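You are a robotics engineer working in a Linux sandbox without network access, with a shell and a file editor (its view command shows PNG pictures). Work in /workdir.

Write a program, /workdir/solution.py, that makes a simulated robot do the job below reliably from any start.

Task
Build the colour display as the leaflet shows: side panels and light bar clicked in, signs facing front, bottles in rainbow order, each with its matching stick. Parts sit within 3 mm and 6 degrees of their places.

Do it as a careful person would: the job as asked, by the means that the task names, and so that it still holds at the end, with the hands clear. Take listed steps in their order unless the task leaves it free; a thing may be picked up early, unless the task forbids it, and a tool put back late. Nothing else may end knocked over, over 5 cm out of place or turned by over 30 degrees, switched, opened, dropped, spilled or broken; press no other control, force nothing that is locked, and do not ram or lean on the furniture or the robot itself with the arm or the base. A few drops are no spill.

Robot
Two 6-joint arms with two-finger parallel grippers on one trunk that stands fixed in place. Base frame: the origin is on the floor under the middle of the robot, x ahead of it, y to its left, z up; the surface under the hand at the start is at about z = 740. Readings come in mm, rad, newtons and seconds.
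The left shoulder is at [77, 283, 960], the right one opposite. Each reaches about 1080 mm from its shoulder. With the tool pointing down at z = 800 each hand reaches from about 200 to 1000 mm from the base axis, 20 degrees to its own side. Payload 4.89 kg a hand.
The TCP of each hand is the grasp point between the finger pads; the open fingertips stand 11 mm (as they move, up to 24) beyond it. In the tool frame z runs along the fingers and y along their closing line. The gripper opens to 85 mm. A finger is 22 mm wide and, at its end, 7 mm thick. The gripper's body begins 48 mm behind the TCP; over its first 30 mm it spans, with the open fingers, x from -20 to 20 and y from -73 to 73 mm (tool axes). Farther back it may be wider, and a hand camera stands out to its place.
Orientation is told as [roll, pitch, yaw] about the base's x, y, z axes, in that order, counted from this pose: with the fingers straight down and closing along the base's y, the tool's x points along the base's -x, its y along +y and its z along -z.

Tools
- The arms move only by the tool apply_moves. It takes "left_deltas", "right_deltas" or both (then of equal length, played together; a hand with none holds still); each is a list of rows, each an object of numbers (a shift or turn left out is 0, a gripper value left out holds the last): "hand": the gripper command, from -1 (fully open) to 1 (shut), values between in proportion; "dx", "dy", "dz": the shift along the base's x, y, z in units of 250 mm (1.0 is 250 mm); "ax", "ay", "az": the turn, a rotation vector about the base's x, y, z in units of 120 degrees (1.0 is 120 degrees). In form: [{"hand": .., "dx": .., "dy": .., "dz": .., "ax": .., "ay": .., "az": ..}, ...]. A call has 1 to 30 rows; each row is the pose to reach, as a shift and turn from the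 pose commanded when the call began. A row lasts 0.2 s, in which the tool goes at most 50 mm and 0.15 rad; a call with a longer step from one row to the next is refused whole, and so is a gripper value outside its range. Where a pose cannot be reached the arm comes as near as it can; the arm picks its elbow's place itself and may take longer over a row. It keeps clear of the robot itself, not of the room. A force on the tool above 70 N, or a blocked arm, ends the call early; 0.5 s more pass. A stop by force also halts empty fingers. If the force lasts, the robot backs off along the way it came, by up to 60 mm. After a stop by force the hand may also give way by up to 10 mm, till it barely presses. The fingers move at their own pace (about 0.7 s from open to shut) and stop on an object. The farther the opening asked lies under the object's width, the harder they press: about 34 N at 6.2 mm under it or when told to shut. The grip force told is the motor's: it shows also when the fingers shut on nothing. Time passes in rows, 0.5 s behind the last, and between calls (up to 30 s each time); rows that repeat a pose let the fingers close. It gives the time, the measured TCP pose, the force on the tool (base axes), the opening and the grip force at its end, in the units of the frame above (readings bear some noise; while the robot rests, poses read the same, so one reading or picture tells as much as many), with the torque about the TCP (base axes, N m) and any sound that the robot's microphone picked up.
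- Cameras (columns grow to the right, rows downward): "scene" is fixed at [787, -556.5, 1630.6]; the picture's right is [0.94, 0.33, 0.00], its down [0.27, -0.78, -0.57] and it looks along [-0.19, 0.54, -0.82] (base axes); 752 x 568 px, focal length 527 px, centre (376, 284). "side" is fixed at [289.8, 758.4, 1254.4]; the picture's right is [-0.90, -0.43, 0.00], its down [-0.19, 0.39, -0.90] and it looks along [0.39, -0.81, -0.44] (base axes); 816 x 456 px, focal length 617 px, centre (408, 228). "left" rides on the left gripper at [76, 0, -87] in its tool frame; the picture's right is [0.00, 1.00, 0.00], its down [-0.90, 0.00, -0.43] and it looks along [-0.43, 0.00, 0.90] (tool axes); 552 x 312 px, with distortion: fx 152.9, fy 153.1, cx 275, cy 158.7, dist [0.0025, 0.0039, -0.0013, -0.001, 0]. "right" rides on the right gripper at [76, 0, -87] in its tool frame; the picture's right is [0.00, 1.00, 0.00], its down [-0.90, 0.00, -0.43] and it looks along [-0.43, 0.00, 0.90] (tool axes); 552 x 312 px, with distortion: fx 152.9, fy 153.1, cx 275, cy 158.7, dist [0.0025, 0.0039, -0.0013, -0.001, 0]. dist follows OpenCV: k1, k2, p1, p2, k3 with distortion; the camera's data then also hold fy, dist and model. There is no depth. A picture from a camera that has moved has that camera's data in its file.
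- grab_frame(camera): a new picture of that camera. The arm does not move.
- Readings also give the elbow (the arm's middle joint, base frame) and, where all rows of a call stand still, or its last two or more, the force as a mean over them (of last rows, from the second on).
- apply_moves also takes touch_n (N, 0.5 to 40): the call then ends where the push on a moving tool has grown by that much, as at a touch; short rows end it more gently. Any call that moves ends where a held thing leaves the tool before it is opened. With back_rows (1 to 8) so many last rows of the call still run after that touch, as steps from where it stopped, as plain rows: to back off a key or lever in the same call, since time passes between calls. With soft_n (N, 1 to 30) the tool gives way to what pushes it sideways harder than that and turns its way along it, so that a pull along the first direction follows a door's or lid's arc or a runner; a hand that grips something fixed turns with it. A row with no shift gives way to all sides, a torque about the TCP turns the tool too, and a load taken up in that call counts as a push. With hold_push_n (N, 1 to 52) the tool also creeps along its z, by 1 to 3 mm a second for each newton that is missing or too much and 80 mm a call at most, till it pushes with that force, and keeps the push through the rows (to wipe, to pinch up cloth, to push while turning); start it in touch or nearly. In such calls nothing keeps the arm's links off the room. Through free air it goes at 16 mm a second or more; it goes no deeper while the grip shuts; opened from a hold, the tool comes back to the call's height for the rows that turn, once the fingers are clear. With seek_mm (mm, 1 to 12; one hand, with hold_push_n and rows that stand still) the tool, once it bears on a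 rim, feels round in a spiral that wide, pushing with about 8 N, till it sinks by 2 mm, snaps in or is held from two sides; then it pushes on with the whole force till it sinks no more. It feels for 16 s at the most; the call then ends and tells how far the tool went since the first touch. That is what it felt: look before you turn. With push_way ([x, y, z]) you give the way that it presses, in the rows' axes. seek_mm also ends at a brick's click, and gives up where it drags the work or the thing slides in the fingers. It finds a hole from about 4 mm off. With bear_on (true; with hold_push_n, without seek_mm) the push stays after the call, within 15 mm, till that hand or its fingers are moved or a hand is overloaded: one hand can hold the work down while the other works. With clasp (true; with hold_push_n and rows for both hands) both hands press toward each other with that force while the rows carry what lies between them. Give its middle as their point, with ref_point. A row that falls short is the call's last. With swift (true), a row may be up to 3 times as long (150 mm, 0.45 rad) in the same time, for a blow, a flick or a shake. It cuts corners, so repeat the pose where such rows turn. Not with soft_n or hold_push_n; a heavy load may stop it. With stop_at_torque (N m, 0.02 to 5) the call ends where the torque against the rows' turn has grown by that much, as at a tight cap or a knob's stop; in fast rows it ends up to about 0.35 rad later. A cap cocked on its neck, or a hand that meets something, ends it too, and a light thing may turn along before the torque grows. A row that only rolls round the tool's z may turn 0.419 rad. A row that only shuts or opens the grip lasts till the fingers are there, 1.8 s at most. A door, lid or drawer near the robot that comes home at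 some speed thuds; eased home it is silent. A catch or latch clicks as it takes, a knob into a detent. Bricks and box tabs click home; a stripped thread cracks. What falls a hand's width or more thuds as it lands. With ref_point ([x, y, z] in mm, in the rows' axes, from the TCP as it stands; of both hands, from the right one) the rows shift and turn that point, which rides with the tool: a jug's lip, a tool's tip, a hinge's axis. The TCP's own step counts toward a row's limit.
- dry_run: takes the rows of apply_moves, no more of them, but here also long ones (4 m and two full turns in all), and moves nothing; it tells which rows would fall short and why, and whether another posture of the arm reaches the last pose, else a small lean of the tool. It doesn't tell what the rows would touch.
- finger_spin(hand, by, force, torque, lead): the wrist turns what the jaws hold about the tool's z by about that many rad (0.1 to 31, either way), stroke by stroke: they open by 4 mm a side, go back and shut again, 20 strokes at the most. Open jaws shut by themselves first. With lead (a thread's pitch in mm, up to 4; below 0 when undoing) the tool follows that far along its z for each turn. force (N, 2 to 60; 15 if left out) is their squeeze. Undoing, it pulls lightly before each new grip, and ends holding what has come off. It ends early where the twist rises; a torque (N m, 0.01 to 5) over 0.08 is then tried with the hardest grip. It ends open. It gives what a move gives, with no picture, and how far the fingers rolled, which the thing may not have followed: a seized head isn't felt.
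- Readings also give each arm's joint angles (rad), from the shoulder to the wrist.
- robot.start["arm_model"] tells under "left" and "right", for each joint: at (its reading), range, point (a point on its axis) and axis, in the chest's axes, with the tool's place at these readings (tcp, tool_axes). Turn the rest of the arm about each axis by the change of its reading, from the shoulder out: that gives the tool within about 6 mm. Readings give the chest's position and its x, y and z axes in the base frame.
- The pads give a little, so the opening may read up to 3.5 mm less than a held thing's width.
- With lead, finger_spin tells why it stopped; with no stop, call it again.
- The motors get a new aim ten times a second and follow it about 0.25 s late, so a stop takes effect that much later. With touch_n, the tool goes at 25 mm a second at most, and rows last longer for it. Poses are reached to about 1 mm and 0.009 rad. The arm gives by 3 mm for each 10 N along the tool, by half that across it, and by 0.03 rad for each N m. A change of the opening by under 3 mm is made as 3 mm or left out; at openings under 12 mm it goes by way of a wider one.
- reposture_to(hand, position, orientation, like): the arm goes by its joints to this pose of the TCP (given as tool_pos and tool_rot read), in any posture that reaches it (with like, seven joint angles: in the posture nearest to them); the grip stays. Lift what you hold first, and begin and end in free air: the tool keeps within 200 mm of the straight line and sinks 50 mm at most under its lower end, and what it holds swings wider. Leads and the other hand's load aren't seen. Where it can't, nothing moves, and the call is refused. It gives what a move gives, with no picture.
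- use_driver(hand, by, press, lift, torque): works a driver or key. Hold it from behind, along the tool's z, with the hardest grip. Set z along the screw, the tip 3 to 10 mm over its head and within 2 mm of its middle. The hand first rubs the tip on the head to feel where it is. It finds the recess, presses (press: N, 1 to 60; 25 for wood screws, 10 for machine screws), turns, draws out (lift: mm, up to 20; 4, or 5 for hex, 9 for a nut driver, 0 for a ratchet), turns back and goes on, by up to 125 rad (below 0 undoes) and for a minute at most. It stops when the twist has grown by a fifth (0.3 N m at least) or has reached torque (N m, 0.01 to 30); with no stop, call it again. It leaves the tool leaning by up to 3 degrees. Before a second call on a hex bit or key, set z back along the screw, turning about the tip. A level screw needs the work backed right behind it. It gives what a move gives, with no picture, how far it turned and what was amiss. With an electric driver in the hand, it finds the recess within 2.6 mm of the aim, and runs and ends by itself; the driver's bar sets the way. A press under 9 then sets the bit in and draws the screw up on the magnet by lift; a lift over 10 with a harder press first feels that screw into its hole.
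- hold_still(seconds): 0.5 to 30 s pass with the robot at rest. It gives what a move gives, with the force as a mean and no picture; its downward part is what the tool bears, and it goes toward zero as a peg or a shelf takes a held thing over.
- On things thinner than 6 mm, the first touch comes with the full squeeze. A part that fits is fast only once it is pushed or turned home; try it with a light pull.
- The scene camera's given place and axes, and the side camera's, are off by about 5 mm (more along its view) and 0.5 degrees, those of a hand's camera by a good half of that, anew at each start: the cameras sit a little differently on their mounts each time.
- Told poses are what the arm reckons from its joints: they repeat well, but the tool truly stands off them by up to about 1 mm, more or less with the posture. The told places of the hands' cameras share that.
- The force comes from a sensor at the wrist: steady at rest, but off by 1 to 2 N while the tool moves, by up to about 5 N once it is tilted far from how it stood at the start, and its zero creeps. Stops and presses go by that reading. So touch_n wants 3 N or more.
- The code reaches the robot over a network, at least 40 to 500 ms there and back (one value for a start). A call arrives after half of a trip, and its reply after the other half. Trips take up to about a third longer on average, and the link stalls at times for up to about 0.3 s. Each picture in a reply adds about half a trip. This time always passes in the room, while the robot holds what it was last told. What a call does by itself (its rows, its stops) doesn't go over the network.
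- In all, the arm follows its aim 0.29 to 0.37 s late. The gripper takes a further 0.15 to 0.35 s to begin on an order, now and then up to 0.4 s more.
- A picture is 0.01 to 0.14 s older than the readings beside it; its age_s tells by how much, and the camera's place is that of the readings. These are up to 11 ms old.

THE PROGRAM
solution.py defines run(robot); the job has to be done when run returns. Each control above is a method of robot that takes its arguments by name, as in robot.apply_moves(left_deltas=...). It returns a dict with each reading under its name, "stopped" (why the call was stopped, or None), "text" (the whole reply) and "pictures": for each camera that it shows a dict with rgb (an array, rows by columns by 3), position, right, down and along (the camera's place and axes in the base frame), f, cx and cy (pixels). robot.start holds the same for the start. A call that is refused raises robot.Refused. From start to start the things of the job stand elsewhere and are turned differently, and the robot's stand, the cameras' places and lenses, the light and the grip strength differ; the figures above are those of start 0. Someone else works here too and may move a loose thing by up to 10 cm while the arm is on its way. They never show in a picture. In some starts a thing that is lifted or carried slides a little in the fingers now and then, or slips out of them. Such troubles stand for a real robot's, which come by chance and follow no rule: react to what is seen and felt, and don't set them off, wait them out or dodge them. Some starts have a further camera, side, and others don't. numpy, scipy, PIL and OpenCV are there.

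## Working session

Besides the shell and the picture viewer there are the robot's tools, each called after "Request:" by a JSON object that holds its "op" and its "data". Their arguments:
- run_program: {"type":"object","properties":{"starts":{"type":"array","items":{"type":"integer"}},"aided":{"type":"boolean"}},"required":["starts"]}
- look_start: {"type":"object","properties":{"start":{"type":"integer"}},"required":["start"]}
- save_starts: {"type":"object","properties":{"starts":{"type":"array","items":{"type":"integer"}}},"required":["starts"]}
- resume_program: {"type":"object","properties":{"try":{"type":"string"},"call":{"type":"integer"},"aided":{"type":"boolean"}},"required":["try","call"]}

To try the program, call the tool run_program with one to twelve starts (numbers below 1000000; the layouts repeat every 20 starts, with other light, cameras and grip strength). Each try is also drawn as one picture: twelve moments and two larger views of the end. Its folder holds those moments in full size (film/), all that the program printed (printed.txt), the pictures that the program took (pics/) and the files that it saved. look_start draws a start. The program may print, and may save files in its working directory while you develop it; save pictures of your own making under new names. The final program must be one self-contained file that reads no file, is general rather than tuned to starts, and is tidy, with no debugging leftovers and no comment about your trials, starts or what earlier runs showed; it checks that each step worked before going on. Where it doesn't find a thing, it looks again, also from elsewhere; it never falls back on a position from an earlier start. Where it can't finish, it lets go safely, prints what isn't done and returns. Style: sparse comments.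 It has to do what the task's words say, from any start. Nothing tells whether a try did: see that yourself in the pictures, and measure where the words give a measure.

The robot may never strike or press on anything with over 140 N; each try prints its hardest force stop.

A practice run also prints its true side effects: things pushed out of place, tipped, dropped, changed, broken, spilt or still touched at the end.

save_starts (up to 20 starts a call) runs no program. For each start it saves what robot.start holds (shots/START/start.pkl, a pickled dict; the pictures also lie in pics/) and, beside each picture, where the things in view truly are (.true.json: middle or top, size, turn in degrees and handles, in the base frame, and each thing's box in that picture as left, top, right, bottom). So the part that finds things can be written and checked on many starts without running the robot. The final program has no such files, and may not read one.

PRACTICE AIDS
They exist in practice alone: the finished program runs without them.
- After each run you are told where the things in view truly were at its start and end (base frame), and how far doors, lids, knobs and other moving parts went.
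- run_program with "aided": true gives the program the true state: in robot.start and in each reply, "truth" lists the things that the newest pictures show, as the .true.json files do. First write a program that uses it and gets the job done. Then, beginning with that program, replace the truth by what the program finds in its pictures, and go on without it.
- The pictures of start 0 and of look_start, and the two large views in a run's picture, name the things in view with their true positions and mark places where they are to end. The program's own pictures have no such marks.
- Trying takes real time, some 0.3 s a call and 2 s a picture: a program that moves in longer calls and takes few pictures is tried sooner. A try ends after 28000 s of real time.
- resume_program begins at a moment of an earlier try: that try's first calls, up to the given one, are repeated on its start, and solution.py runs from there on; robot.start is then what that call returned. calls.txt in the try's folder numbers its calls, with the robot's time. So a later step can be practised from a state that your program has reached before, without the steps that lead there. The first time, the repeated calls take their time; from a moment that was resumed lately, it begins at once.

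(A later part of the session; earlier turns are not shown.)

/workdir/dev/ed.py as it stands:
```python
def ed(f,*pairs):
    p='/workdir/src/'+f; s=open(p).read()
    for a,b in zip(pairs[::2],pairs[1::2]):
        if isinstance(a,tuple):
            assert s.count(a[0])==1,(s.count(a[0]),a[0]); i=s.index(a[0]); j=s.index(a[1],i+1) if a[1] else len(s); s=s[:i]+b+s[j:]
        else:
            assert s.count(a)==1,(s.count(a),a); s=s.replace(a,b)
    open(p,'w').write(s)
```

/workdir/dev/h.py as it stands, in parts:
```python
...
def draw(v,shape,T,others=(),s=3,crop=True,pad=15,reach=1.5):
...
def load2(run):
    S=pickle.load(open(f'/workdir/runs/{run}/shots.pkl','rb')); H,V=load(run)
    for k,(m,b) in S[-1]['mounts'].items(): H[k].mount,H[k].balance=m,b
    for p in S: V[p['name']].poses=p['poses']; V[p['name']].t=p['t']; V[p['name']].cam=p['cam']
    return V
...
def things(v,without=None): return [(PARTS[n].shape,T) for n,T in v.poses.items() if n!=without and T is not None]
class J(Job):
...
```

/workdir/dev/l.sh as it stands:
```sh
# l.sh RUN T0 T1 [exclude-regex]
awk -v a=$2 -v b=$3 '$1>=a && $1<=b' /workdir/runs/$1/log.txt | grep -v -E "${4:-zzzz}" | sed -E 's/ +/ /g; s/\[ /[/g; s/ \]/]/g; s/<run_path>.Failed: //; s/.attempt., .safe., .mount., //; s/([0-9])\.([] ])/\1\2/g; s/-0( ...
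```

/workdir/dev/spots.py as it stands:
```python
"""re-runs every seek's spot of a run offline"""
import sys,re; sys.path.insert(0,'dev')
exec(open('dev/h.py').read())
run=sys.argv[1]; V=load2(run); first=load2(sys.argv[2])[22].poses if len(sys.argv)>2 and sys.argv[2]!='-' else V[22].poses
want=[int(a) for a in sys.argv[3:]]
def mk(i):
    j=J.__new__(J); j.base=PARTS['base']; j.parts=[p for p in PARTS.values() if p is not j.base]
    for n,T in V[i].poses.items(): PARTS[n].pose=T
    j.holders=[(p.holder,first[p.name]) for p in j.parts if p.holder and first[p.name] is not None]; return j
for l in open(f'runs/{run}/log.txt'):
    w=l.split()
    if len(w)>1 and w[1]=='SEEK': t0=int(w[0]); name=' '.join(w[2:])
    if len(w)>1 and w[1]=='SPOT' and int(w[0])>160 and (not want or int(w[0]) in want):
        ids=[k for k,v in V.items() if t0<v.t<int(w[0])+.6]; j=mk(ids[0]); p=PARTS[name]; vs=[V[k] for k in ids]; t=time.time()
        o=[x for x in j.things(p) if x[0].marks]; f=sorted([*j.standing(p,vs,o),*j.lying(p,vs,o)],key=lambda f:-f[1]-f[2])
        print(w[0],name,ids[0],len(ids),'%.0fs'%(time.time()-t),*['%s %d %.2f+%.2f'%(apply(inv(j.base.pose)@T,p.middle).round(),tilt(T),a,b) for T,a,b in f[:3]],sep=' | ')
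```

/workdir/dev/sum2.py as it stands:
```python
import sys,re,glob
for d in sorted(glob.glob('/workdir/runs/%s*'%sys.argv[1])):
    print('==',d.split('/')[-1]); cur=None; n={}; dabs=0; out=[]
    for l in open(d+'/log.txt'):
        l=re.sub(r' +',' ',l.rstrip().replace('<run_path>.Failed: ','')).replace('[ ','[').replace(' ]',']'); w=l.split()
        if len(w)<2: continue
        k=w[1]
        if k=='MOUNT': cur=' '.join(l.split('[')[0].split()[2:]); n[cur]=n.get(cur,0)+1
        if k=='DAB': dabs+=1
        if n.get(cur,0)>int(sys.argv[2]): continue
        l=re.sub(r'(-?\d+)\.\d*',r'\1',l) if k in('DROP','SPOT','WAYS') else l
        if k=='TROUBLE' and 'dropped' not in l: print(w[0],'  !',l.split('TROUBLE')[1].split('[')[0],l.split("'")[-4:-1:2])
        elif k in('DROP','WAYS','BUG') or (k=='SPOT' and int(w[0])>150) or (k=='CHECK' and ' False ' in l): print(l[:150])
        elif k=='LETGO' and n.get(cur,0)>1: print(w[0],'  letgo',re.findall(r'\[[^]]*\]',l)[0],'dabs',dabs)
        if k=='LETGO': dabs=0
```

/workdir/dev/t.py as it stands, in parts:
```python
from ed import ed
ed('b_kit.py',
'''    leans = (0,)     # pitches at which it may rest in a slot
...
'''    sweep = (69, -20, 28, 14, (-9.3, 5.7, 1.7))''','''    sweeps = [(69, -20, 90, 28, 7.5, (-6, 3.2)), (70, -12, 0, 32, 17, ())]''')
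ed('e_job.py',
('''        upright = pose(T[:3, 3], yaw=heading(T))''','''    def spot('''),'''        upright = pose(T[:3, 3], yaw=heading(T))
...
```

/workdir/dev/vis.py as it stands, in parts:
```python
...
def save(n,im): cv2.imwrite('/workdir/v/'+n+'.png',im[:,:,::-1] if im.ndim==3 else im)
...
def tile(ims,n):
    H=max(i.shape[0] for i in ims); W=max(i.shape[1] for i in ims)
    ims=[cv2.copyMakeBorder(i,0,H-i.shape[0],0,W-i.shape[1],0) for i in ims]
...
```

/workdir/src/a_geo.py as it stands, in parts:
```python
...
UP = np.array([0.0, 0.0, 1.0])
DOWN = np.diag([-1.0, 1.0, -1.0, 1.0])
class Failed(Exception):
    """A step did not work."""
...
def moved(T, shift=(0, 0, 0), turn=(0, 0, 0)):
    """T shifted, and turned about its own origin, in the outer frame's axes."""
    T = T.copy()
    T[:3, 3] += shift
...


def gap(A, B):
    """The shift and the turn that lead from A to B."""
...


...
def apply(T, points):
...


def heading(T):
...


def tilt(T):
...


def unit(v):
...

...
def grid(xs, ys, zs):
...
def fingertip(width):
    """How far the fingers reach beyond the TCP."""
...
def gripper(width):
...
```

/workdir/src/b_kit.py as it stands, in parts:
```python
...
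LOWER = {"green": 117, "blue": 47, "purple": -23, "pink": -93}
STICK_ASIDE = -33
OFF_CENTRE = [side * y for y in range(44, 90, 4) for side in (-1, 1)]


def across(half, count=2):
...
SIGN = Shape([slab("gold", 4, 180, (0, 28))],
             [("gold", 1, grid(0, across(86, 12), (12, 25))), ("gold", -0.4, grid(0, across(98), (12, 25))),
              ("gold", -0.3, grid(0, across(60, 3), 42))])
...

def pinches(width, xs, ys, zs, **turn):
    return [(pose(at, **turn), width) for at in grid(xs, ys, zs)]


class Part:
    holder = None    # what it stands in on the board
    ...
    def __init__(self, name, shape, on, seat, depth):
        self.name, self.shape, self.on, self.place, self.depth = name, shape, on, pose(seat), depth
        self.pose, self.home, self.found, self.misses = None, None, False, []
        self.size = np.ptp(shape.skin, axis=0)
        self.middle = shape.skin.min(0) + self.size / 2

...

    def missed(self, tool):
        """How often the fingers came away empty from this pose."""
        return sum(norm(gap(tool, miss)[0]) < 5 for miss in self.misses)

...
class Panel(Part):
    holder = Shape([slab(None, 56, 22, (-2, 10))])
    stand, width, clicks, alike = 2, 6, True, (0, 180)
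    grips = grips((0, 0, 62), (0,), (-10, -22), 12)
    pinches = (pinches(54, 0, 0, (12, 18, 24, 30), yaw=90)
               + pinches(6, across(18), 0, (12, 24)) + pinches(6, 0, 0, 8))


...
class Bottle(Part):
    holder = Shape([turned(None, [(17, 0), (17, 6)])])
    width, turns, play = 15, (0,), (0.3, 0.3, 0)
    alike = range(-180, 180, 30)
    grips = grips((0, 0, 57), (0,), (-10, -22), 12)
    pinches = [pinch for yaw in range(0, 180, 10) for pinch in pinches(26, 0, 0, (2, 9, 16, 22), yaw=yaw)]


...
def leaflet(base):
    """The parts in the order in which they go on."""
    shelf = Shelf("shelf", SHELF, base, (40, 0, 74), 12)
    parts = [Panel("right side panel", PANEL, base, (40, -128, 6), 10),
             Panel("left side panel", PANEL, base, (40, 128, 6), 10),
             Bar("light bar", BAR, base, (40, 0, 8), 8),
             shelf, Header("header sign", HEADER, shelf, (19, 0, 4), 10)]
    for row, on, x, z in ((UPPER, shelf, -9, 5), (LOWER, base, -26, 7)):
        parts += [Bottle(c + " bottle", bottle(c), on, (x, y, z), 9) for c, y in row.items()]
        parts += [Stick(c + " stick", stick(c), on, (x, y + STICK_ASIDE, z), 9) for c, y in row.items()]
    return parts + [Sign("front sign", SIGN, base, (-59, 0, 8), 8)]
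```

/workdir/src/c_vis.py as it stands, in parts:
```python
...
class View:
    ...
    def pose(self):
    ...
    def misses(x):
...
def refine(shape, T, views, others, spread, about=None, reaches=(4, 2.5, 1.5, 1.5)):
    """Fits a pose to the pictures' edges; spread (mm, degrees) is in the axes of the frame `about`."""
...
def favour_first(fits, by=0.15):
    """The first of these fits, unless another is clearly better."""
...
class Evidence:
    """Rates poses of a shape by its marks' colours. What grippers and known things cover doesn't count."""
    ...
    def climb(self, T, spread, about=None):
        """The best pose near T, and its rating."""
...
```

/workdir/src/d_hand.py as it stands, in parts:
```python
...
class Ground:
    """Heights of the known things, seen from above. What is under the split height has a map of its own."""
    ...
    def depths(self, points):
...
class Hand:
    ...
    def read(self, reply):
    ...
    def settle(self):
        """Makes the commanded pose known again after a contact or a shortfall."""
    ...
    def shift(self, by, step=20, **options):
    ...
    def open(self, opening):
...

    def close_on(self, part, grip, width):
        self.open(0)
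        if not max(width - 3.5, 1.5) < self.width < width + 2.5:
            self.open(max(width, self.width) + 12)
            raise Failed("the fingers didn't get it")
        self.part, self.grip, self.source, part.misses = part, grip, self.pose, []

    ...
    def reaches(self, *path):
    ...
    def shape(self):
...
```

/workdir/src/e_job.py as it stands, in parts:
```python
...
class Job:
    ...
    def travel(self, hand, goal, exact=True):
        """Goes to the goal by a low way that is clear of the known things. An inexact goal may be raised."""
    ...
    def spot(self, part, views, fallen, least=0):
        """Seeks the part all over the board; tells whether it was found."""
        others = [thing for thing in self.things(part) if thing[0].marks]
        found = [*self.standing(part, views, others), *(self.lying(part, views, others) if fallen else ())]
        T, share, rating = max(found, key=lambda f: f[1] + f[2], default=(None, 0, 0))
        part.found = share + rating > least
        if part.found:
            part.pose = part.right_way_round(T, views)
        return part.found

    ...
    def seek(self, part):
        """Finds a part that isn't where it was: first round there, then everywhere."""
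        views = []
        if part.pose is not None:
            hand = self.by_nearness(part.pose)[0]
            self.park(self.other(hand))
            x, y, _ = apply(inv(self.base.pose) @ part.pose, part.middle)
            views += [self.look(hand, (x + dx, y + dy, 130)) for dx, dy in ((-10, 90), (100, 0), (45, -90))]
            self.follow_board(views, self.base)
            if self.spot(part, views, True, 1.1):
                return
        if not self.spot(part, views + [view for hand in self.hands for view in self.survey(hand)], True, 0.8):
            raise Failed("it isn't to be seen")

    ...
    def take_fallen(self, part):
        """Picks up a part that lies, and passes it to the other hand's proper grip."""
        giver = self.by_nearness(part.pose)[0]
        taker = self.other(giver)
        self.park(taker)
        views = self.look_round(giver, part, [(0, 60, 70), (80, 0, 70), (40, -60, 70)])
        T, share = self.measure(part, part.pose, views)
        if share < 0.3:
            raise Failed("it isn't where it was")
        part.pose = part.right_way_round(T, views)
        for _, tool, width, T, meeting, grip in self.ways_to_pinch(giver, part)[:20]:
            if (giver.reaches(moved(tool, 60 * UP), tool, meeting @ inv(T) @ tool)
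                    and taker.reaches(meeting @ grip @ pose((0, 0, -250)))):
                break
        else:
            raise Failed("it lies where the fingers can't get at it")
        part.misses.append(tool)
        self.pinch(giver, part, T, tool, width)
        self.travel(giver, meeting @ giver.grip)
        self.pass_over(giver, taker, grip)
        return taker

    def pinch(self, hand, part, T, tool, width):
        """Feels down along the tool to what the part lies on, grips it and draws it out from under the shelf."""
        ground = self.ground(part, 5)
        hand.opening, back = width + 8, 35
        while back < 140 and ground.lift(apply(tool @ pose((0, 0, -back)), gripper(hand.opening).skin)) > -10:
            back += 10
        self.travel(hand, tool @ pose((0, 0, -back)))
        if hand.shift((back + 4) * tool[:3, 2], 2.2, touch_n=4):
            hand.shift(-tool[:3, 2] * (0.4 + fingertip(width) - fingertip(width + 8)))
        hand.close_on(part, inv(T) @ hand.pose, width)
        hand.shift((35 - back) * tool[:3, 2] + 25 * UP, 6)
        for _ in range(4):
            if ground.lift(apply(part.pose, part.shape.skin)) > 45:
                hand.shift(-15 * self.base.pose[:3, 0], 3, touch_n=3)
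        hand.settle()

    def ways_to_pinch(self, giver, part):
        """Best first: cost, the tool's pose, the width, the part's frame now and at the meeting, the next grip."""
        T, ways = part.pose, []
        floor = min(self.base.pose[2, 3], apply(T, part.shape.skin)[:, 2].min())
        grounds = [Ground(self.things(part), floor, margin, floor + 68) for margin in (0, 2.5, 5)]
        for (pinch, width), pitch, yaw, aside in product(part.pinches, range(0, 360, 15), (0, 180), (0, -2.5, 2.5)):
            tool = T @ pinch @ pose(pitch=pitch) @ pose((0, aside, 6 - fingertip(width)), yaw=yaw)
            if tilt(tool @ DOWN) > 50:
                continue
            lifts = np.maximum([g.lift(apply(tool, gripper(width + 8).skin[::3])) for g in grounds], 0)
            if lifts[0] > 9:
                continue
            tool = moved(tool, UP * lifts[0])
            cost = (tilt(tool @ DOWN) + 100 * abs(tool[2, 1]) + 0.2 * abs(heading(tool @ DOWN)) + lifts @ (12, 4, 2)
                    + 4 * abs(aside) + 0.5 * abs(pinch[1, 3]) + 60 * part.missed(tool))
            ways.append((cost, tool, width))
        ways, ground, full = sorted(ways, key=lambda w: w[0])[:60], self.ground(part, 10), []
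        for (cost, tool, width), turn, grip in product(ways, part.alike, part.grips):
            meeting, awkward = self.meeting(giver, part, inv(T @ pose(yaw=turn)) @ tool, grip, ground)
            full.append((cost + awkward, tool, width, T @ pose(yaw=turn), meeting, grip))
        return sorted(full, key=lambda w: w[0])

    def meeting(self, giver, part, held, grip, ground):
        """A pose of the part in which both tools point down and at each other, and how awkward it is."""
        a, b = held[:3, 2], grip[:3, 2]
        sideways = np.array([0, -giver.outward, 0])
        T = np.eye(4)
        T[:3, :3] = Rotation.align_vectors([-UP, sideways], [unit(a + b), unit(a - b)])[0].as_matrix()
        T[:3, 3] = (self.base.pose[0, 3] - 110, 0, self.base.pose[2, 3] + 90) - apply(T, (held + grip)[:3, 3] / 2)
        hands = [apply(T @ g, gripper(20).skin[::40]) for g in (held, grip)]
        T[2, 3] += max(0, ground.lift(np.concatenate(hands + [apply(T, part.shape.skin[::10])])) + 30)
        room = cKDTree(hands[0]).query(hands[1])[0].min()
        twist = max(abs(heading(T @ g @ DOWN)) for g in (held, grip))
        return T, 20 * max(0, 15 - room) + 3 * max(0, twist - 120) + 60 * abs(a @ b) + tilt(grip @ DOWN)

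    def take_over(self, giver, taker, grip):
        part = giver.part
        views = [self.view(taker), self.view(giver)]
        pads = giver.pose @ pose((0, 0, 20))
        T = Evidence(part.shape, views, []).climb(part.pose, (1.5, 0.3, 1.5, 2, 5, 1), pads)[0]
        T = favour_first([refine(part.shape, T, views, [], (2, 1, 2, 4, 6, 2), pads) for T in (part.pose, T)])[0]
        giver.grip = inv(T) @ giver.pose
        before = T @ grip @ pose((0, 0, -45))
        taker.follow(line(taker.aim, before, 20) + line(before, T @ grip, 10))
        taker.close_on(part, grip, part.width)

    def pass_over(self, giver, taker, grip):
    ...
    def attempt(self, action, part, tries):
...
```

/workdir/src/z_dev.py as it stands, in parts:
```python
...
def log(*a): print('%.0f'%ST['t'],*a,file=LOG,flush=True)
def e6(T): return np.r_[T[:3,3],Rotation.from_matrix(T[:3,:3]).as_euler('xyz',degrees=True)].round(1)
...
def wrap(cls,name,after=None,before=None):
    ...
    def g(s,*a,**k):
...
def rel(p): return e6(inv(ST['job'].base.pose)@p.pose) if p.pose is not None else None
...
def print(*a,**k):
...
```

```bash
cd /workdir; cat > /tmp/e.py <<'E'
import sys; sys.path.insert(0,'/workdir/dev')
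from ed import ed
ed('e_job.py',
('''        T = Evidence(part.shape, views, []).climb(''','''        giver.grip = inv(T)'''),'''        guesses = [part.pose, Evidence(part.shape, views, []).climb(part.pose, (1.5, 0.3, 1.5, 2, 5, 1), pads)[0]]
        guesses += [moved(part.pose, slide * pads[:3, 0]) for slide in across(39, 12)]
        T = favour_first([refine(part.shape, T, views, [], (2, 1, 2, 4, 6, 2), pads) for T in guesses], 0.08)[0]
''')
E
python3 /tmp/e.py
cat > dev/rs.sh <<'E'
# rs.sh RUN "part name" "CHANCE args" SEED [python list of part names]
cd /workdir; cat dev/z_drop.py > /tmp/b.py; cat >> /tmp/b.py <<F
CHANCE=dict($3); SEED=$4
def body(s,P):
    for n in ${5:-['$2']}:
        if s.attempt(s.mount,P[n],30): s.done.add(P[n])
        log('RESULT',n,P[n] in s.done)
F
python3 dev/res.py $1 $(grep -m1 "MOUNT $2" runs/$1/log.txt | cut -d' ' -f1) /tmp/b.py
E
sed -i "s/elif k in('DROP','WAYS','BUG')/elif k in('DROP','WAYS','BUG','RECOVERED','RESULT','OFF')/; s/elif k=='LETGO' and n.get(cur,0)>1:/elif k=='LETGO' and n.get(cur,0)>1 and dabs:/" dev/sum2.py
bash dev/rs.sh 023_start35 "front sign" Sign=7 2
```

```text
1552 solution.py
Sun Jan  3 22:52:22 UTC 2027
shot 117 t 914.2 call ['529', '914.2', 's', 'grab_frame']
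```

Request:
{"op": "resume_program", "data": {"try": "023_start35", "call": 529, "aided": true}}

```text
start 35: the program ran to its end; ended at 1377 s after 199 calls; force stops 0; side effects: none; picture: runs/025_start35/film.png
truly, at the start (base frame, mm): upper display shelf middle [779.0, 0.0, 756.0], turned -90.0 degrees; header sign middle [795.0, -278.0, 809.0], turned -90.0 degrees; red tester bottle middle [657.0, 210.0, 784.0], turned -115.0 degrees; orange tester bottle middle [592.0, 290.0, 784.0], turned -78.0 degrees; yellow tester bottle middle [657.0, 265.0, 784.0], turned -91.0 degrees; red tester stick middle [580.0, -333.0, 788.0], turned -90.0 degrees; orange tester stick middle [630.0, -264.0, 788.0], turned -90.0 degrees; yellow tester stick middle [580.0, -195.0, 788.0], turned -90.0 degrees; green tester bottle middle [592.0, 345.0, 784.0], turned -104.0 degrees; blue tester bottle middle [657.0, 320.0, 784.0], turned -67.0 degrees; purple tester bottle middle [592.0, 185.0, 784.0], turned -80.0 degrees; pink tester bottle middle [592.0, 235.0, 784.0], turned -93.0 degrees; green tester stick middle [580.0, -287.0, 788.0], turned -90.0 degrees; blue tester stick middle [630.0, -218.0, 788.0], turned -90.0 degrees; purple tester stick middle [630.0, -310.0, 788.0], turned -90.0 degrees; pink tester stick middle [580.0, -241.0, 788.0], turned -90.0 degrees
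truly, at the end (base frame, mm): upper display shelf middle [687.0, 0.0, 830.0], turned -90.0 degrees; header sign middle [706.0, -1.0, 885.0], turned -90.0 degrees; red tester bottle middle [679.0, 81.0, 863.0], turned -116.0 degrees; orange tester bottle middle [678.0, 12.0, 863.0], turned -78.0 degrees; yellow tester bottle middle [678.0, -59.0, 863.0], turned -92.0 degrees; red tester stick middle [680.0, 49.0, 868.0], turned -90.0 degrees; orange tester stick middle [679.0, -22.0, 868.0], turned -90.0 degrees; yellow tester stick middle [679.0, -91.0, 868.0], turned -90.0 degrees; green tester bottle middle [622.0, 117.0, 791.0], turned -104.0 degrees; blue tester bottle middle [622.0, 47.0, 791.0], turned -73.0 degrees; purple tester bottle middle [622.0, -23.0, 791.0], turned -78.0 degrees; pink tester bottle middle [621.0, -93.0, 791.0], turned -93.0 degrees; green tester stick middle [623.0, 84.0, 795.0], turned -90.0 degrees; blue tester stick middle [622.0, 14.0, 795.0], turned -90.0 degrees; purple tester stick middle [622.0, -56.0, 795.0], turned -90.0 degrees; pink tester stick middle [622.0, -126.0, 795.0], turned -90.0 degrees
front sign: dropped
front sign: it lies where the fingers can't get at it
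Not done: front sign
```

```bash
cd /workdir; python3 dev/sum2.py 025 99 | cut -c1-150 | head -60
```

```text
== 025_start35
935 DROP front sign [-12 -83 25 0 -5 -0]
949 SPOT front sign False [-11 -83 25 0 -5 -0]
999 SPOT front sign True [-88 -13 2 -0 -2 0]
1029 RECOVERED front sign
1036 DROP front sign [-3 -269 32 -0 -4 -0]
1049 SPOT front sign False [-3 -268 32 -0 -4 -0]
1098 SPOT front sign True [75 -277 -0 0 -57 -0]
1124 WAYS right [75 -276 0 -0 -56 0] 0
1124   !  it lies where the fingers can't get at it  ['take', 'take_fallen']
1135 SPOT front sign False [75 -276 0 -0 -56 0]
1184 SPOT front sign True [75 -277 0 0 -56 0]
1207 WAYS right [75 -276 0 -0 -57 0] 0
1207   !  it lies where the fingers can't get at it  ['take', 'take_fallen']
1218 SPOT front sign False [74 -276 0 -0 -57 0]
1269 SPOT front sign True [74 -277 0 -0 -58 0]
1292 WAYS right [74 -276 1 -0 -57 0] 0
1292   !  it lies where the fingers can't get at it  ['take', 'take_fallen']
1303 SPOT front sign False [75 -276 1 -0 -57 0]
1354 SPOT front sign True [75 -276 0 0 -58 -0]
1374 WAYS right [75 -276 0 -0 -57 0] 0
1374   !  it lies where the fingers can't get at it  ['take', 'take_fallen']
1377 RESULT front sign False
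```

```bash
cd /workdir; python3 dev/spots.py 025_start35 023_start35 949 999 1049 1098 1135; cat > /tmp/a.py <<'E'
import sys,re; sys.path.insert(0,'dev')
exec(open('dev/h.py').read())
V=load2('025_start35'); ims=[]
for t0,t1,t2 in ((935,949,1005),(1036,1049,1120)):
  T=[v for v in V.values() if v.t>t2][0].poses['front sign']
  for k in [k for k,v in V.items() if t0<v.t<t1][:3]:
    v=V[k]; ims.append(draw(v,SIGN,T,things(v,'front sign'),s=2,pad=25))
save('a',tile(ims,3))
E
python3 /tmp/a.py
```

```text
949 | front sign | 2 | 3 | 4s | [-82.  21. -37.] 120 0.55+0.20 | [-84.  24. -24.] 73 0.54+0.16 | [-87.  82. -12.] 147 0.24+0.28
999 | front sign | 2 | 13 | 13s | [-89. -13.  16.] 2 0.63+0.57 | [-89. -13.  16.] 2 0.62+0.45 | [-89. -13.  16.] 2 0.62+0.45
1049 | front sign | 17 | 3 | 5s | [  64. -278.    7.] 122 0.71+0.31 | [  52. -278.   16.] 1 0.17+0.46 | [  51. -254.   27.] 11 0.45+0.07
1098 | front sign | 17 | 13 | 16s | [  64. -278.    7.] 58 0.67+0.30 | [  52. -278.   15.] 4 0.23+0.39 | [-63.  -2.  16.] 0 0.59+-0.05
1135 | front sign | 33 | 3 | 5s | [  63. -278.    9.] 122 0.76+0.26 | [-53.   0.  30.] 6 0.77+-0.05 | [  55. -277.   16.] 1 0.34+0.36
```

View /workdir/v/a.png

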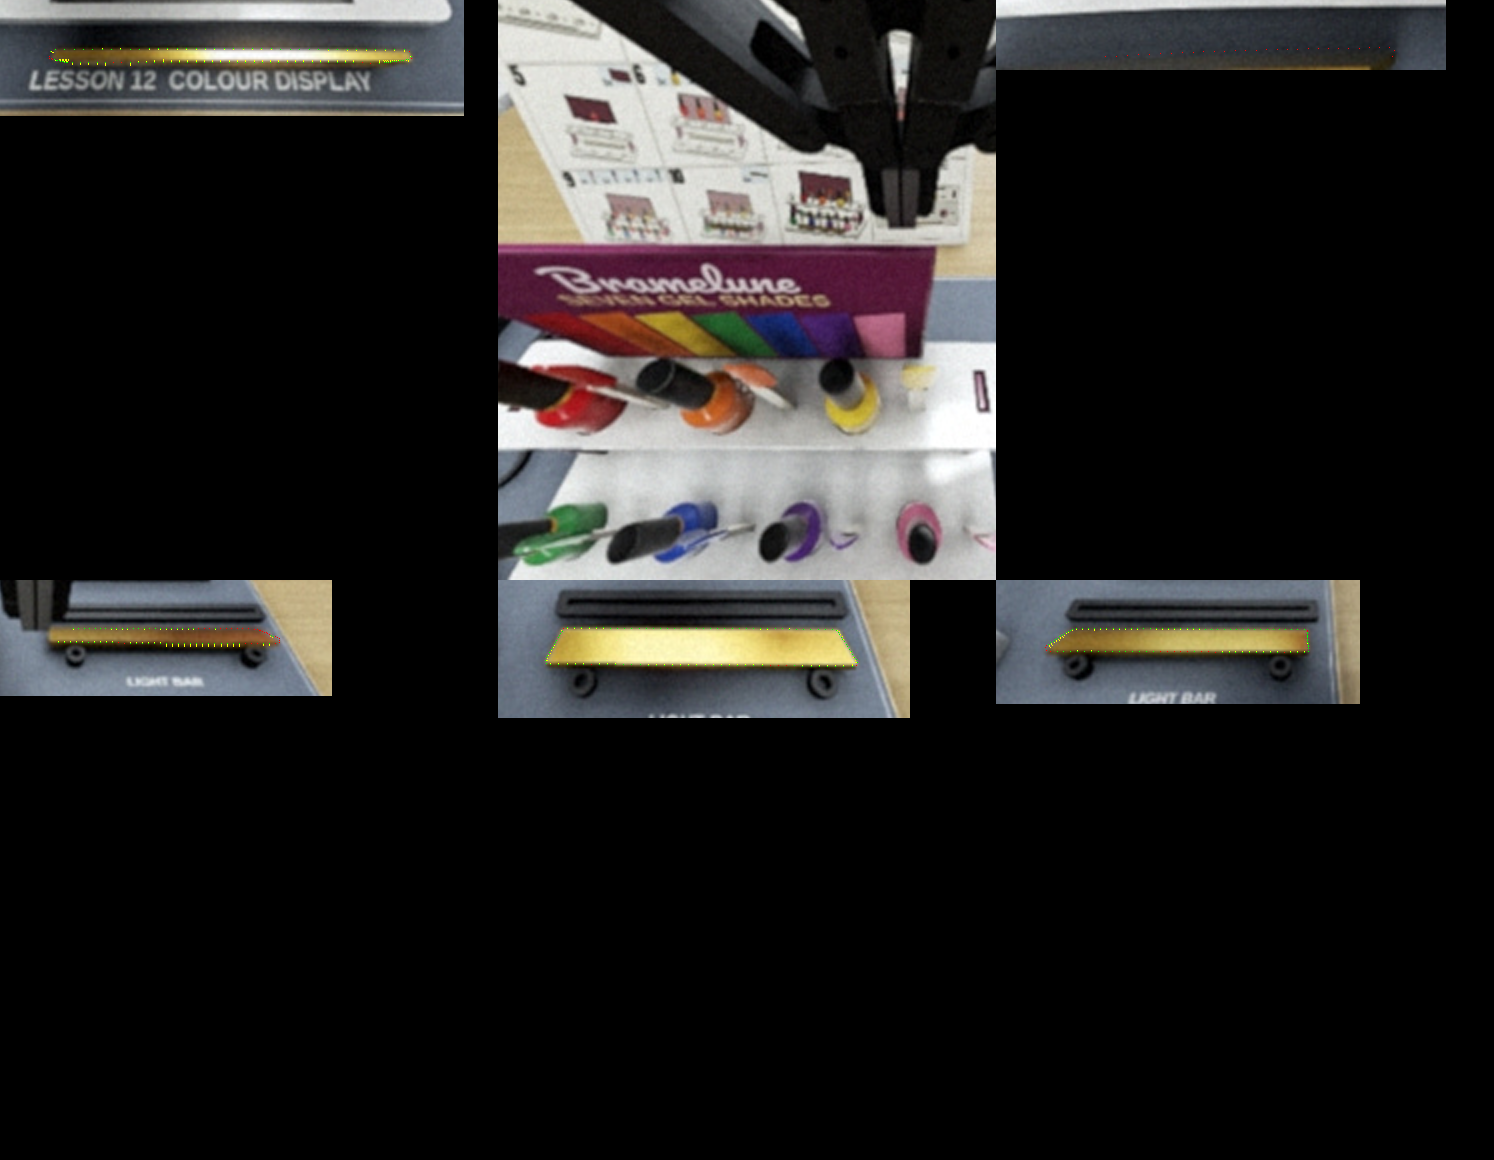

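```bash
cd /workdir; cat > /tmp/e.py <<'E'
import sys,re; sys.path.insert(0,'/workdir/dev')
from ed import ed
p='/workdir/src/b_kit.py'; s=open(p).read()
s=s.replace('''    pinches = (pinches(54, 0, 0, (12, 18, 24, 30), yaw=90)
               + pinches(6, across(18), 0, (12, 24)) + pinches(6, 0, 0, 8))
''','')
s=s.replace('''def pinches(width, xs, ys, zs, **turn):
    return [(pose(at, **turn), width) for at in grid(xs, ys, zs)]


''','')
s=re.sub(r'(?m)^(    pinches|OFF_CENTRE) = .*\n','',s)
open(p,'w').write(s)
ed('b_kit.py','''    alike = range(-180, 180, 30)
''','''    alike = range(-180, 180, 15)
''',
'''    def missed(self''','''    def closing_lines(self):
        """Directions across the part as it lies, each with the sine of its angle to the nearest face's normal."""
        long = self.size.argmax()
        lines = [(self.pose @ pose(yaw=yaw))[:3, i] for yaw in self.alike if 0 <= yaw < 90 for i in {0, 1, 2} - {long}]
        level = unit(np.cross(self.pose[:3, long], UP))
        askew = min(norm(np.cross(lines, level), axis=1))
        return [(y, 0) for y in lines if abs(y[2]) < 0.75] + [(level, askew)] * bool(askew > 0.14)

    def pinches(self):
        """Tool poses that close across the part: pose, the points between the fingers, lever arm, askewness."""
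        skin, long = apply(self.pose, self.shape.skin), self.size.argmax()
        for (y, askew), pitch in product(self.closing_lines(), range(-45, 46, 15)):
            x, frame = unit(np.cross(UP, y)), pose(apply(self.pose, self.middle))
            frame[:3, :3] = np.c_[x, y, np.cross(x, y)] @ pose(pitch=pitch)[:3, :3]
            for along in across(self.size[long] / 2, int(self.size[long] / 6)) if tilt(frame @ DOWN) < 50 else ():
                at = moved(frame, along * self.pose[:3, long])
                points = apply(inv(at), skin)
                points = points[abs(points[:, 0]) < 11]
                tips = min(points[:, 2].max() + 2, points[:, 2].min() + 22)
                points = points[points[:, 2] < tips]
                low, high = points[:, 1].min(), points[:, 1].max()
                if high - low < 70:
                    tcp = (0, (low + high) / 2, tips - fingertip(high - low))
                    yield at @ pose(tcp), points - tcp, abs(along) * norm(self.pose[:2, long]), askew

    def missed(self''')
ed('d_hand.py',('    def close_on','            self.open(max('),'''    def close_on(self, part, grip, width, least=None):
        self.open(0)
        if not (least or max(width - 3.5, 1.5)) < self.width < width + 2.5:
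''')
ed('e_job.py',
('''        for _, tool, width, T, meeting, grip in''','''        ground = self.ground(part, 5)
        hand.opening'''),'''        for _, tool, width, askew, T, meeting, grip in self.ways_to_pass(giver, part)[:30]:
            path = [moved(tool, 60 * UP), tool]
            if grip is None and giver.reaches(*path):
                self.pinch(giver, part, T, tool, width, askew)
                giver.source = self.roomy_place(giver)
                part.laid_aside += 1
                raise Failed("it has to be laid where there is more room")
            if (grip is not None and giver.reaches(*path, meeting @ inv(T) @ tool)
                    and taker.reaches(meeting @ grip @ pose((0, 0, -250)))):
                self.pinch(giver, part, T, tool, width, askew)
                self.travel(giver, meeting @ giver.grip)
                self.pass_over(giver, taker, grip)
                return taker
        raise Failed("it lies where the fingers can't get at it")

    def pinch(self, hand, part, T, tool, width, askew):
        """Feels down along the tool to what the part lies on, grips it and draws it out from under the shelf."""
        part.misses.append(tool)
''',
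'''        hand.opening, back = width + 8, 35
''','''        hand.opening, back = 2 * round(width / 2) + 8, 35
''',
'''hand.close_on(part, inv(T) @ hand.pose, width)''','''hand.close_on(part, inv(T) @ hand.pose, width, 1.5 if askew else None)''',
('''    def ways_to_pinch(''','''    def meeting('''),'''    def roomy_place(self, hand):
        """The tool's pose for laying the held part on a free piece of the board."""
        part = hand.part
        grounds = [self.ground(part, margin) for margin in (2.5, 10, 17.5)]
        body = np.r_[apply(inv(hand.grip), part.shape.skin[::5]), hand.shape.skin[::20]]
        lay = hand.source @ inv(hand.grip)
        x, y = lay[:2, part.size.argmax()]
        along_board = np.degrees(np.arctan(x / (y + 1e-9)))
        drop = self.base.pose[2, 3] - apply(hand.source, body)[:, 2].min()
        middle = apply(lay, part.middle)
        tools = [pose((*spot[:2], middle[2] + drop), yaw=yaw) @ pose(-middle) @ hand.source for yaw in (0, along_board)
                 for spot in apply(self.base.pose, grid(np.arange(-100, 131, 5), np.arange(-300, 301, 20), 0))]
        tools.sort(key=lambda T: 0.03 * norm(gap(hand.source, T)[0])
                   + np.clip([g.lift(apply(T, body)) for g in grounds], 0, 5) @ (20, 5, 3))
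        return next((T for T in tools[:60:6] if hand.reaches(moved(T, 60 * UP), T)), hand.source)

    def ways_to_pinch(self, part):
        """Pinches for which there is room, best first: cost, the tool's pose, the width, how askew it is."""
        floor = min(self.base.pose[2, 3], apply(part.pose, part.shape.skin)[:, 2].min())
        grounds, ways = [Ground(self.things(part), floor, margin, floor + 68) for margin in (0, 2.5, 5)], []
        for (pinch, points, lever, askew), yaw, aside in product(part.pinches(), (0, 180), (0, -2.5, 2.5)):
            tool, width = pinch @ pose((0, aside, 0), yaw=yaw), np.ptp(points[:, 1])
            body = apply(tool, gripper(2 * round(width / 2) + 8).skin[::3])
            lift = max(0, grounds[0].lift(body))
            held = apply(inv(moved(pinch, UP * lift)) @ pinch, points)
            held = held[(abs(held[:, 0]) < 11) & (held[:, 2] < fingertip(width + 4))]
            touching = min((side * held[:, 1] > width / 2 - 1).sum() for side in (-1, 1))
            if touching > 2:
                tight = np.clip([g.lift(body) - lift for g in grounds[1:]], 0, 8) @ (6, 3)
                tool = moved(tool, UP * lift)
                cost = (tilt(tool @ DOWN) + 70 * abs(tool[2, 1]) + 0.2 * abs(heading(tool @ DOWN)) + 4 * lift + tight
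                        + 600 / touching + 4 * abs(aside) + 0.5 * lever + 100 * part.missed(tool))
                ways.append((cost, tool, width, askew))
        return sorted(ways, key=lambda w: w[0])

    def ways_to_pass(self, giver, part):
        """The pinches, each with the part's frame now and at the meeting and the next grip (None: lay it aside)."""
        ground, ways = self.ground(part, 10), []
        for cost, tool, width, askew in self.ways_to_pinch(part)[:250]:
            ways.append((cost + 250 * (1 + part.laid_aside), tool, width, askew, part.pose, None, None))
            for turn, grip in product(part.alike[::max(1, len(part.alike) // 8)], part.grips):
                T = part.pose @ pose(yaw=turn)
                meeting, awkward = self.meeting(giver, part, inv(T) @ tool, grip, ground)
                if askew < 0.25 and awkward < 250:
                    ways.append((cost + awkward + 200 * askew, tool, width, askew, T, meeting, grip))
        return sorted(ways, key=lambda w: w[0])

''')
ed('b_kit.py','''        self.pose, self.home, self.found, self.misses = None, None, False, []
''','''        self.pose, self.home, self.found, self.misses, self.laid_aside = None, None, False, [], 0
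''')
E
python3 /tmp/e.py; bash dev/mk.sh
sed -i '$d' dev/z_drop.py; cat >> src/z_dev.py <<'E'
def _w(w): return [round(w[0]),'w%.0f a%.1f'%w[2:4],e6(w[1]@DOWN).round()]+(['ASIDE'] if w[6] is None else [e6(w[5]@inv(w[4])@w[1]@DOWN).round(),e6(w[5]@w[6]@DOWN).round()])
wrap(Job,'ways_to_pass',lambda r,s,g,p:log('  WAYS',g.side,rel(p),len(r),*(_w(r[0]) if r else [])))
wrap(Job,'roomy_place',lambda r,s,h:log('  WAYS aside',e6(inv(s.base.pose)@r@inv(h.grip))))
E
cat > /tmp/a.py <<'E'
import sys,re; sys.path.insert(0,'dev')
exec(open('dev/h.py').read())
def _w(w): return [round(w[0]),'w%.0f a%.1f'%w[2:4],e6(inv(B)@w[1]@DOWN).round()]+(['ASIDE'] if w[6] is None else [e6(w[5]@inv(w[4])@w[1]@DOWN).round(),e6(w[5]@w[6]@DOWN).round()])
V=load2('023_start35')
def at(name):
    t=[int(l.split()[0]) for l in open('runs/023_start35/log.txt') if 'MOUNT '+name in l][0]
    return [k for k,v in V.items() if v.t>t][0]
class G: outward=-1
for name,e in (('front sign',[75,-276,.5,0,-57,0]),('front sign',[31.6,-306,2,0,-90,0]),('front sign',[-73,-30,2,0,-90,0]),('right side panel',[16,-126,43,0,90,-166]),('light bar',[53,-93,38,62,-89,-61]),('light bar',[9,-234,22,180,0,-3]),
   ('blue bottle',[-42,318,15,-168,-82,175]),('orange bottle',[-19,9,28,48,-61,-21]),('yellow bottle',[-5,49,29,90,0,25]),('yellow bottle',[0,33,29,90,0,2]),('blue stick',[-38,21,17.3,-173,-89,-104]),('purple stick',[-30,-200,1,-21,72,88]),('shelf',[116.5,15,28,149,-90,20]),('shelf',[130,0,14,0,180,5]),('left side panel',[69,200,4,-78,8,141])):
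    j=J(V,at(name)); B=j.base.pose; p=PARTS[name]; p.pose=B@pose(e[:3],*e[3:]); t=time.time(); r=j.ways_to_pass(G,p)
    print(re.sub(r'\.([] ])',r'\1',re.sub(' +',' ',' '.join(map(str,[name,e,len(r),'%.0fs'%(time.time()-t),*(_w(r[0]) if r else [])])))))
import resource; print(resource.getrusage(0).ru_maxrss//1024)
E
python3 /tmp/a.py
```

```text
1458 solution.py
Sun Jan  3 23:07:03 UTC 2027
front sign [75, -276, 0.5, 0, -57, 0] 0 1s
front sign [31.6, -306, 2, 0, -90, 0] 717 1s 79 w28 a0.0 [ 18 -377 23 0 -0 90] [502 -19 944 45 -0 0] [573 19 952 -45 0 0]
front sign [-73, -30, 2, 0, -90, 0] 0 0s
right side panel [16, -126, 43, 0, 90, -166] 784 1s 38 w6 a0.0 [ -3 -131 72 -0 0 14] [538 -29 829 0 50 -90] [538 29 850 0 -50 -90]
light bar [53, -93, 38, 62, -89, -61] 600 1s 49 w14 a0.0 [ 37 -47 52 0 -0 91] [560 -10 839 45 0 -0] [513 10 839 -45 -1 -1]
light bar [9, -234, 22, 180, 0, -3] 445 1s 128 w18 a0.0 [ 12 -175 24 0 -0 87] [537 -16 889 180 89 90] [537 16 948 0 -89 -90]
blue bottle [-42, 318, 15, -168, -82, 175] 2399 4s 39 w26 a0.0 [-56 317 30 -2 0 7] [ 534 -27 828 -7 45 -100] [539 27 850 -35 31 36]
orange bottle [-19, 9, 28, 48, -61, -21] 578 5s 100 w26 a0.0 [-35 8 51 -21 -0 38] [537 -21 823 0 40 -90] [537 21 855 -0 -40 -90]
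yellow bottle [-5, 49, 29, 90, 0, 25] 0 1s
yellow bottle [0, 33, 29, 90, 0, 2] 0 1s
blue stick [-38, 21, 17.3, -173, -89, -104] 9 0s 453 w14 a0.0 [-47 -51 40 -0 -0 83] [538 -10 851 -0 50 -90] [538 10 837 -0 -50 -90]
purple stick [-30, -200, 1, -21, 72, 88] 221 1s 135 w8 a0.0 [ -36 -182 25 -6 -0 108] [539 -23 827 -0 -32 90] [536 23 852 -0 32 90]
shelf [116.5, 15, 28, 149, -90, 20] 459 2s 45 w14 a0.0 [ 131 53 58 0 0 -101] [518 -16 854 45 -0 0] [558 16 842 -45 -0 -0]
shelf [130, 0, 14, 0, 180, 5] 497 1s 105 w56 a0.0 [133 -40 18 -0 0 -85] [538 -13 965 180 -89 -90] [538 13 925 -0 89 90]
left side panel [69, 200, 4, -78, 8, 141] 278 1s 217 w54 a0.0 [ 68 198 24 -8 15 49] [ 531 -30 823 -10 46 -104] [543 30 855 -46 0 0]
270
```

```bash
cd /workdir; cat > /tmp/e.py <<'E'
import sys,re; sys.path.insert(0,'/workdir/dev')
from ed import ed
ed('b_kit.py',
'''        return [(y, 0) for y in lines if abs''','''        lines += [self.pose[:3, long]] * bool(self.size[long] < WIDEST)
        return [(y, 0) for y in lines if abs''',
'if high - low < 70:','if high - low < WIDEST:',
'STICK_ASIDE = -33\n','STICK_ASIDE = -33\nWIDEST = 73\n')
ed('e_job.py',
'''gripper(20).skin[::40]) for g in (held, grip)]''','''gripper(20).skin[::20]) for g in (held, grip)]''',
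'''20 * max(0, 15 - room)''','''40 * max(0, 13 - room)''',
'''        raise Failed("it lies where the fingers can't get at it")
''','''        self.drag(giver, part)
        raise Failed("it had to be drawn to where there is more room")
''',
'''"it has to be laid where''','''"it had to be laid where''',
('''    def pinch(self''','''        if hand.shift((back + 4)'''),'''    def approach(self, hand, part, tool):
        """Feels along the tool to a little beyond this pose; gives the length of that way and whether it touched."""
        ground, back = self.ground(part, 5), 35
        while back < 140 and ground.lift(apply(tool @ pose((0, 0, -back)), gripper(hand.opening).skin)) > -10:
            back += 10
        part.misses.append(tool)
        self.travel(hand, tool @ pose((0, 0, -back)))
        return back, hand.shift((back + 4) * tool[:3, 2], 2.2, touch_n=4)

    def pinch(self, hand, part, T, tool, width, askew):
        """Grips the part just over what it lies on, lifts it and draws it out from under the shelf."""
        hand.opening = 2 * round(width / 2) + 8
        back, touched = self.approach(hand, part, tool)
''',
'''        if hand.shift((back + 4) * tool[:3, 2], 2.2, touch_n=4):
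''','''        if touched:
''',
'''            if ground.lift(apply(part.pose, part.shape.skin)) > 45:''','''            if self.ground(part, 5).lift(apply(part.pose, part.shape.skin)) > 45:''',
'''    def roomy_place(''','''    def drag(self, hand, part):
        """Sets the shut fingertips on a part that can't be pinched and draws it into the open."""
        near, wide = self.surroundings(part, (0, 15))
        skin, body = apply(part.pose, part.shape.skin), gripper(0).skin[::5]
        own = Ground([(part.shape, part.pose)], 0, 0)
        top, shares, options = skin[own.depths(skin) < 0.5], np.linspace(0, 1, 6), []
        for yaw, length in product(range(0, 360, 30), (25, 45, 70)):
            way = apply(pose(yaw=yaw), (length, 0, 0))
            bump = max(near.lift(skin + share * way) for share in shares) - max(0, near.lift(skin))
            outside = abs(apply(inv(self.base.pose), skin + way)[:, :2] - (25, 0)) > (150, 380)
            options.append((6 * max(0, bump) + 100 * np.mean(wide.depths(top + way) > 0) + 200 * outside.mean()
                            + 0.2 * length, way))
        ways, options = sorted(options, key=lambda o: o[0])[:5], []
        for at, yaw, pitch in product(top[::1 + len(top) // 60], (0, 90 * hand.outward), (0, -20, -40)):
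            tool = pose(at, pitch=pitch) @ pose(yaw=-yaw) @ DOWN @ pose((0, 0, -fingertip(0)))
            tool = moved(tool, UP * own.lift(apply(tool, body)))
            options += [(cost + norm(at - top.mean(0)) - pitch / 2 + 30 * part.missed(tool), tool, way)
                        for cost, way in ways
                        if max(near.lift(apply(tool, body) + share * way) for share in shares) < 0]
        for _, tool, way in sorted(options, key=lambda o: o[0])[:10]:
            if hand.reaches(moved(tool, 60 * UP), tool, moved(tool, way)):
                hand.opening = 0
                self.approach(hand, part, tool)
                hand.shift(way, 3, hold_push_n=4, push_way=[0, 0, -1])
                return hand.settle()
        raise Failed("it lies where the fingers can't get at it")

    def surroundings(self, part, margins):
        floor = min(self.base.pose[2, 3], apply(part.pose, part.shape.skin)[:, 2].min())
        return [Ground(self.things(part), floor, margin, self.base.pose[2, 3] + 68) for margin in margins]

    def roomy_place(''',
('''        floor = min(self.base.pose[2, 3], apply(part.pose, part.shape.skin)[:, 2].min())
        grounds, ways''','''        for (pinch, points'''),'''        grounds, ways = self.surroundings(part, (0, 2.5, 5)), []
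''',
'''        T, share, rating = max(found, key=lambda f: f[1] + f[2], default=(None, 0, 0))''','''        T, share, rating = max((f for f in found if f[2] > 0.1), key=lambda f: f[1] + f[2], default=(None, 0, 0))''',
'views, True, 1.1)','views, True, 1)',
'((-10, 90), (100, 0), (45, -90))','((-30, 90), (90, 0), (20, -90))')
E
python3 /tmp/e.py; cat >> src/z_dev.py <<'E'
wrap(Hand,'shift',lambda r,s,by,*a,**k:'hold_push_n' in k and log('  WAYS drag',by,r,e6(inv(ST['job'].base.pose)@s.pose@DOWN),s.F))
E
python3 /tmp/a.py | sed -n '9,11p'; bash dev/rs.sh 023_start35 "front sign" Sign=7 2
```

```text
yellow bottle [-5, 49, 29, 90, 0, 25] 0 1s
yellow bottle [0, 33, 29, 90, 0, 2] 132 5s 293 w70 a0.0 [ -2 -2 35 -0 -30 2] ASIDE
blue stick [-38, 21, 17.3, -173, -89, -104] 8 0s 453 w14 a0.0 [-47 -51 40 -0 -0 83] ASIDE
1633 solution.py
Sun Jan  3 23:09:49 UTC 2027
shot 117 t 914.2 call ['529', '914.2', 's', 'grab_frame']
```

Request:
{"op": "resume_program", "data": {"try": "023_start35", "call": 529, "aided": true}}

```text
start 35: the program ran to its end; ended at 1130 s after 101 calls; force stops 0; side effects: none; picture: runs/026_start35/film.png
truly, at the start (base frame, mm): upper display shelf middle [779.0, 0.0, 756.0], turned -90.0 degrees; header sign middle [795.0, -278.0, 809.0], turned -90.0 degrees; red tester bottle middle [657.0, 210.0, 784.0], turned -115.0 degrees; orange tester bottle middle [592.0, 290.0, 784.0], turned -78.0 degrees; yellow tester bottle middle [657.0, 265.0, 784.0], turned -91.0 degrees; red tester stick middle [580.0, -333.0, 788.0], turned -90.0 degrees; orange tester stick middle [630.0, -264.0, 788.0], turned -90.0 degrees; yellow tester stick middle [580.0, -195.0, 788.0], turned -90.0 degrees; green tester bottle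 middle [592.0, 345.0, 784.0], turned -104.0 degrees; blue tester bottle middle [657.0, 320.0, 784.0], turned -67.0 degrees; purple tester bottle middle [592.0, 185.0, 784.0], turned -80.0 degrees; pink tester bottle middle [592.0, 235.0, 784.0], turned -93.0 degrees; green tester stick middle [580.0, -287.0, 788.0], turned -90.0 degrees; blue tester stick middle [630.0, -218.0, 788.0], turned -90.0 degrees; purple tester stick middle [630.0, -310.0, 788.0], turned -90.0 degrees; pink tester stick middle [580.0, -241.0, 788.0], turned -90.0 degrees
truly, at the end (base frame, mm): upper display shelf middle [687.0, 0.0, 830.0], turned -90.0 degrees; header sign middle [706.0, -1.0, 885.0], turned -90.0 degrees; red tester bottle middle [679.0, 81.0, 863.0], turned -116.0 degrees; orange tester bottle middle [678.0, 12.0, 863.0], turned -78.0 degrees; yellow tester bottle middle [678.0, -59.0, 863.0], turned -92.0 degrees; red tester stick middle [680.0, 49.0, 868.0], turned -90.0 degrees; orange tester stick middle [679.0, -22.0, 868.0], turned -90.0 degrees; yellow tester stick middle [679.0, -91.0, 868.0], turned -90.0 degrees; green tester bottle middle [622.0, 117.0, 791.0], turned -104.0 degrees; blue tester bottle middle [622.0, 47.0, 791.0], turned -73.0 degrees; purple tester bottle middle [622.0, -23.0, 791.0], turned -78.0 degrees; pink tester bottle middle [621.0, -93.0, 791.0], turned -93.0 degrees; green tester stick middle [623.0, 84.0, 795.0], turned -90.0 degrees; blue tester stick middle [622.0, 14.0, 795.0], turned -90.0 degrees; purple tester stick middle [622.0, -56.0, 795.0], turned -90.0 degrees; pink tester stick middle [622.0, -126.0, 795.0], turned -90.0 degrees
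front sign: dropped
front sign: it had to be drawn to where there is more room
front sign: BUG
Not done: front sign
```

```bash
cd /workdir; python3 dev/sum2.py 026 99 | cut -c1-150 | head -70
```

```text
== 026_start35
935 DROP front sign [-12 -83 25 -0 -6 0]
949 SPOT front sign False [-11 -83 25 -0 -6 -0]
999 SPOT front sign True [-70 -12 2 -44 -89 43]
1026 WAYS right [-96 -13 1 -98 89 -97] 0
1038 WAYS drag [-21 12 0] False [-102 7 27 0 -0 0] [1 -0 3]
1039   !  it had to be drawn to where there is more room  ['take', 'take_fallen']
1049 SPOT front sign True [-91 -0 1 70 -89 -70]
1062 WAYS right [-118 -0 1 178 89 178] 507 63 w28 a0 [543 40 772 -0 0 -90] [518 -19 891 45 0 -0] [558 19 899 -45 0 0]
1076 BUG File "solution.py", line 1515, in g if after: after(r,s,*a,**k) ~~~~~^^^^^^^^^^^^ TypeError: <lambda>() takes 5 positional arguments but 6 we
1076   !  BUG  ['attempt', 'safe']
1095 SPOT front sign True [-90 -0 1 47 -89 -47]
1107 WAYS right [-118 -0 1 138 89 138] 490 61 w28 a0 [544 39 772 -0 0 -90] [518 -18 891 45 0 0] [558 18 899 -45 0 0]
1121 BUG File "solution.py", line 1515, in g if after: after(r,s,*a,**k) ~~~~~^^^^^^^^^^^^ TypeError: <lambda>() takes 5 positional arguments but 6 we
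1121   !  BUG  ['attempt', 'safe']
1130 RESULT front sign False
```

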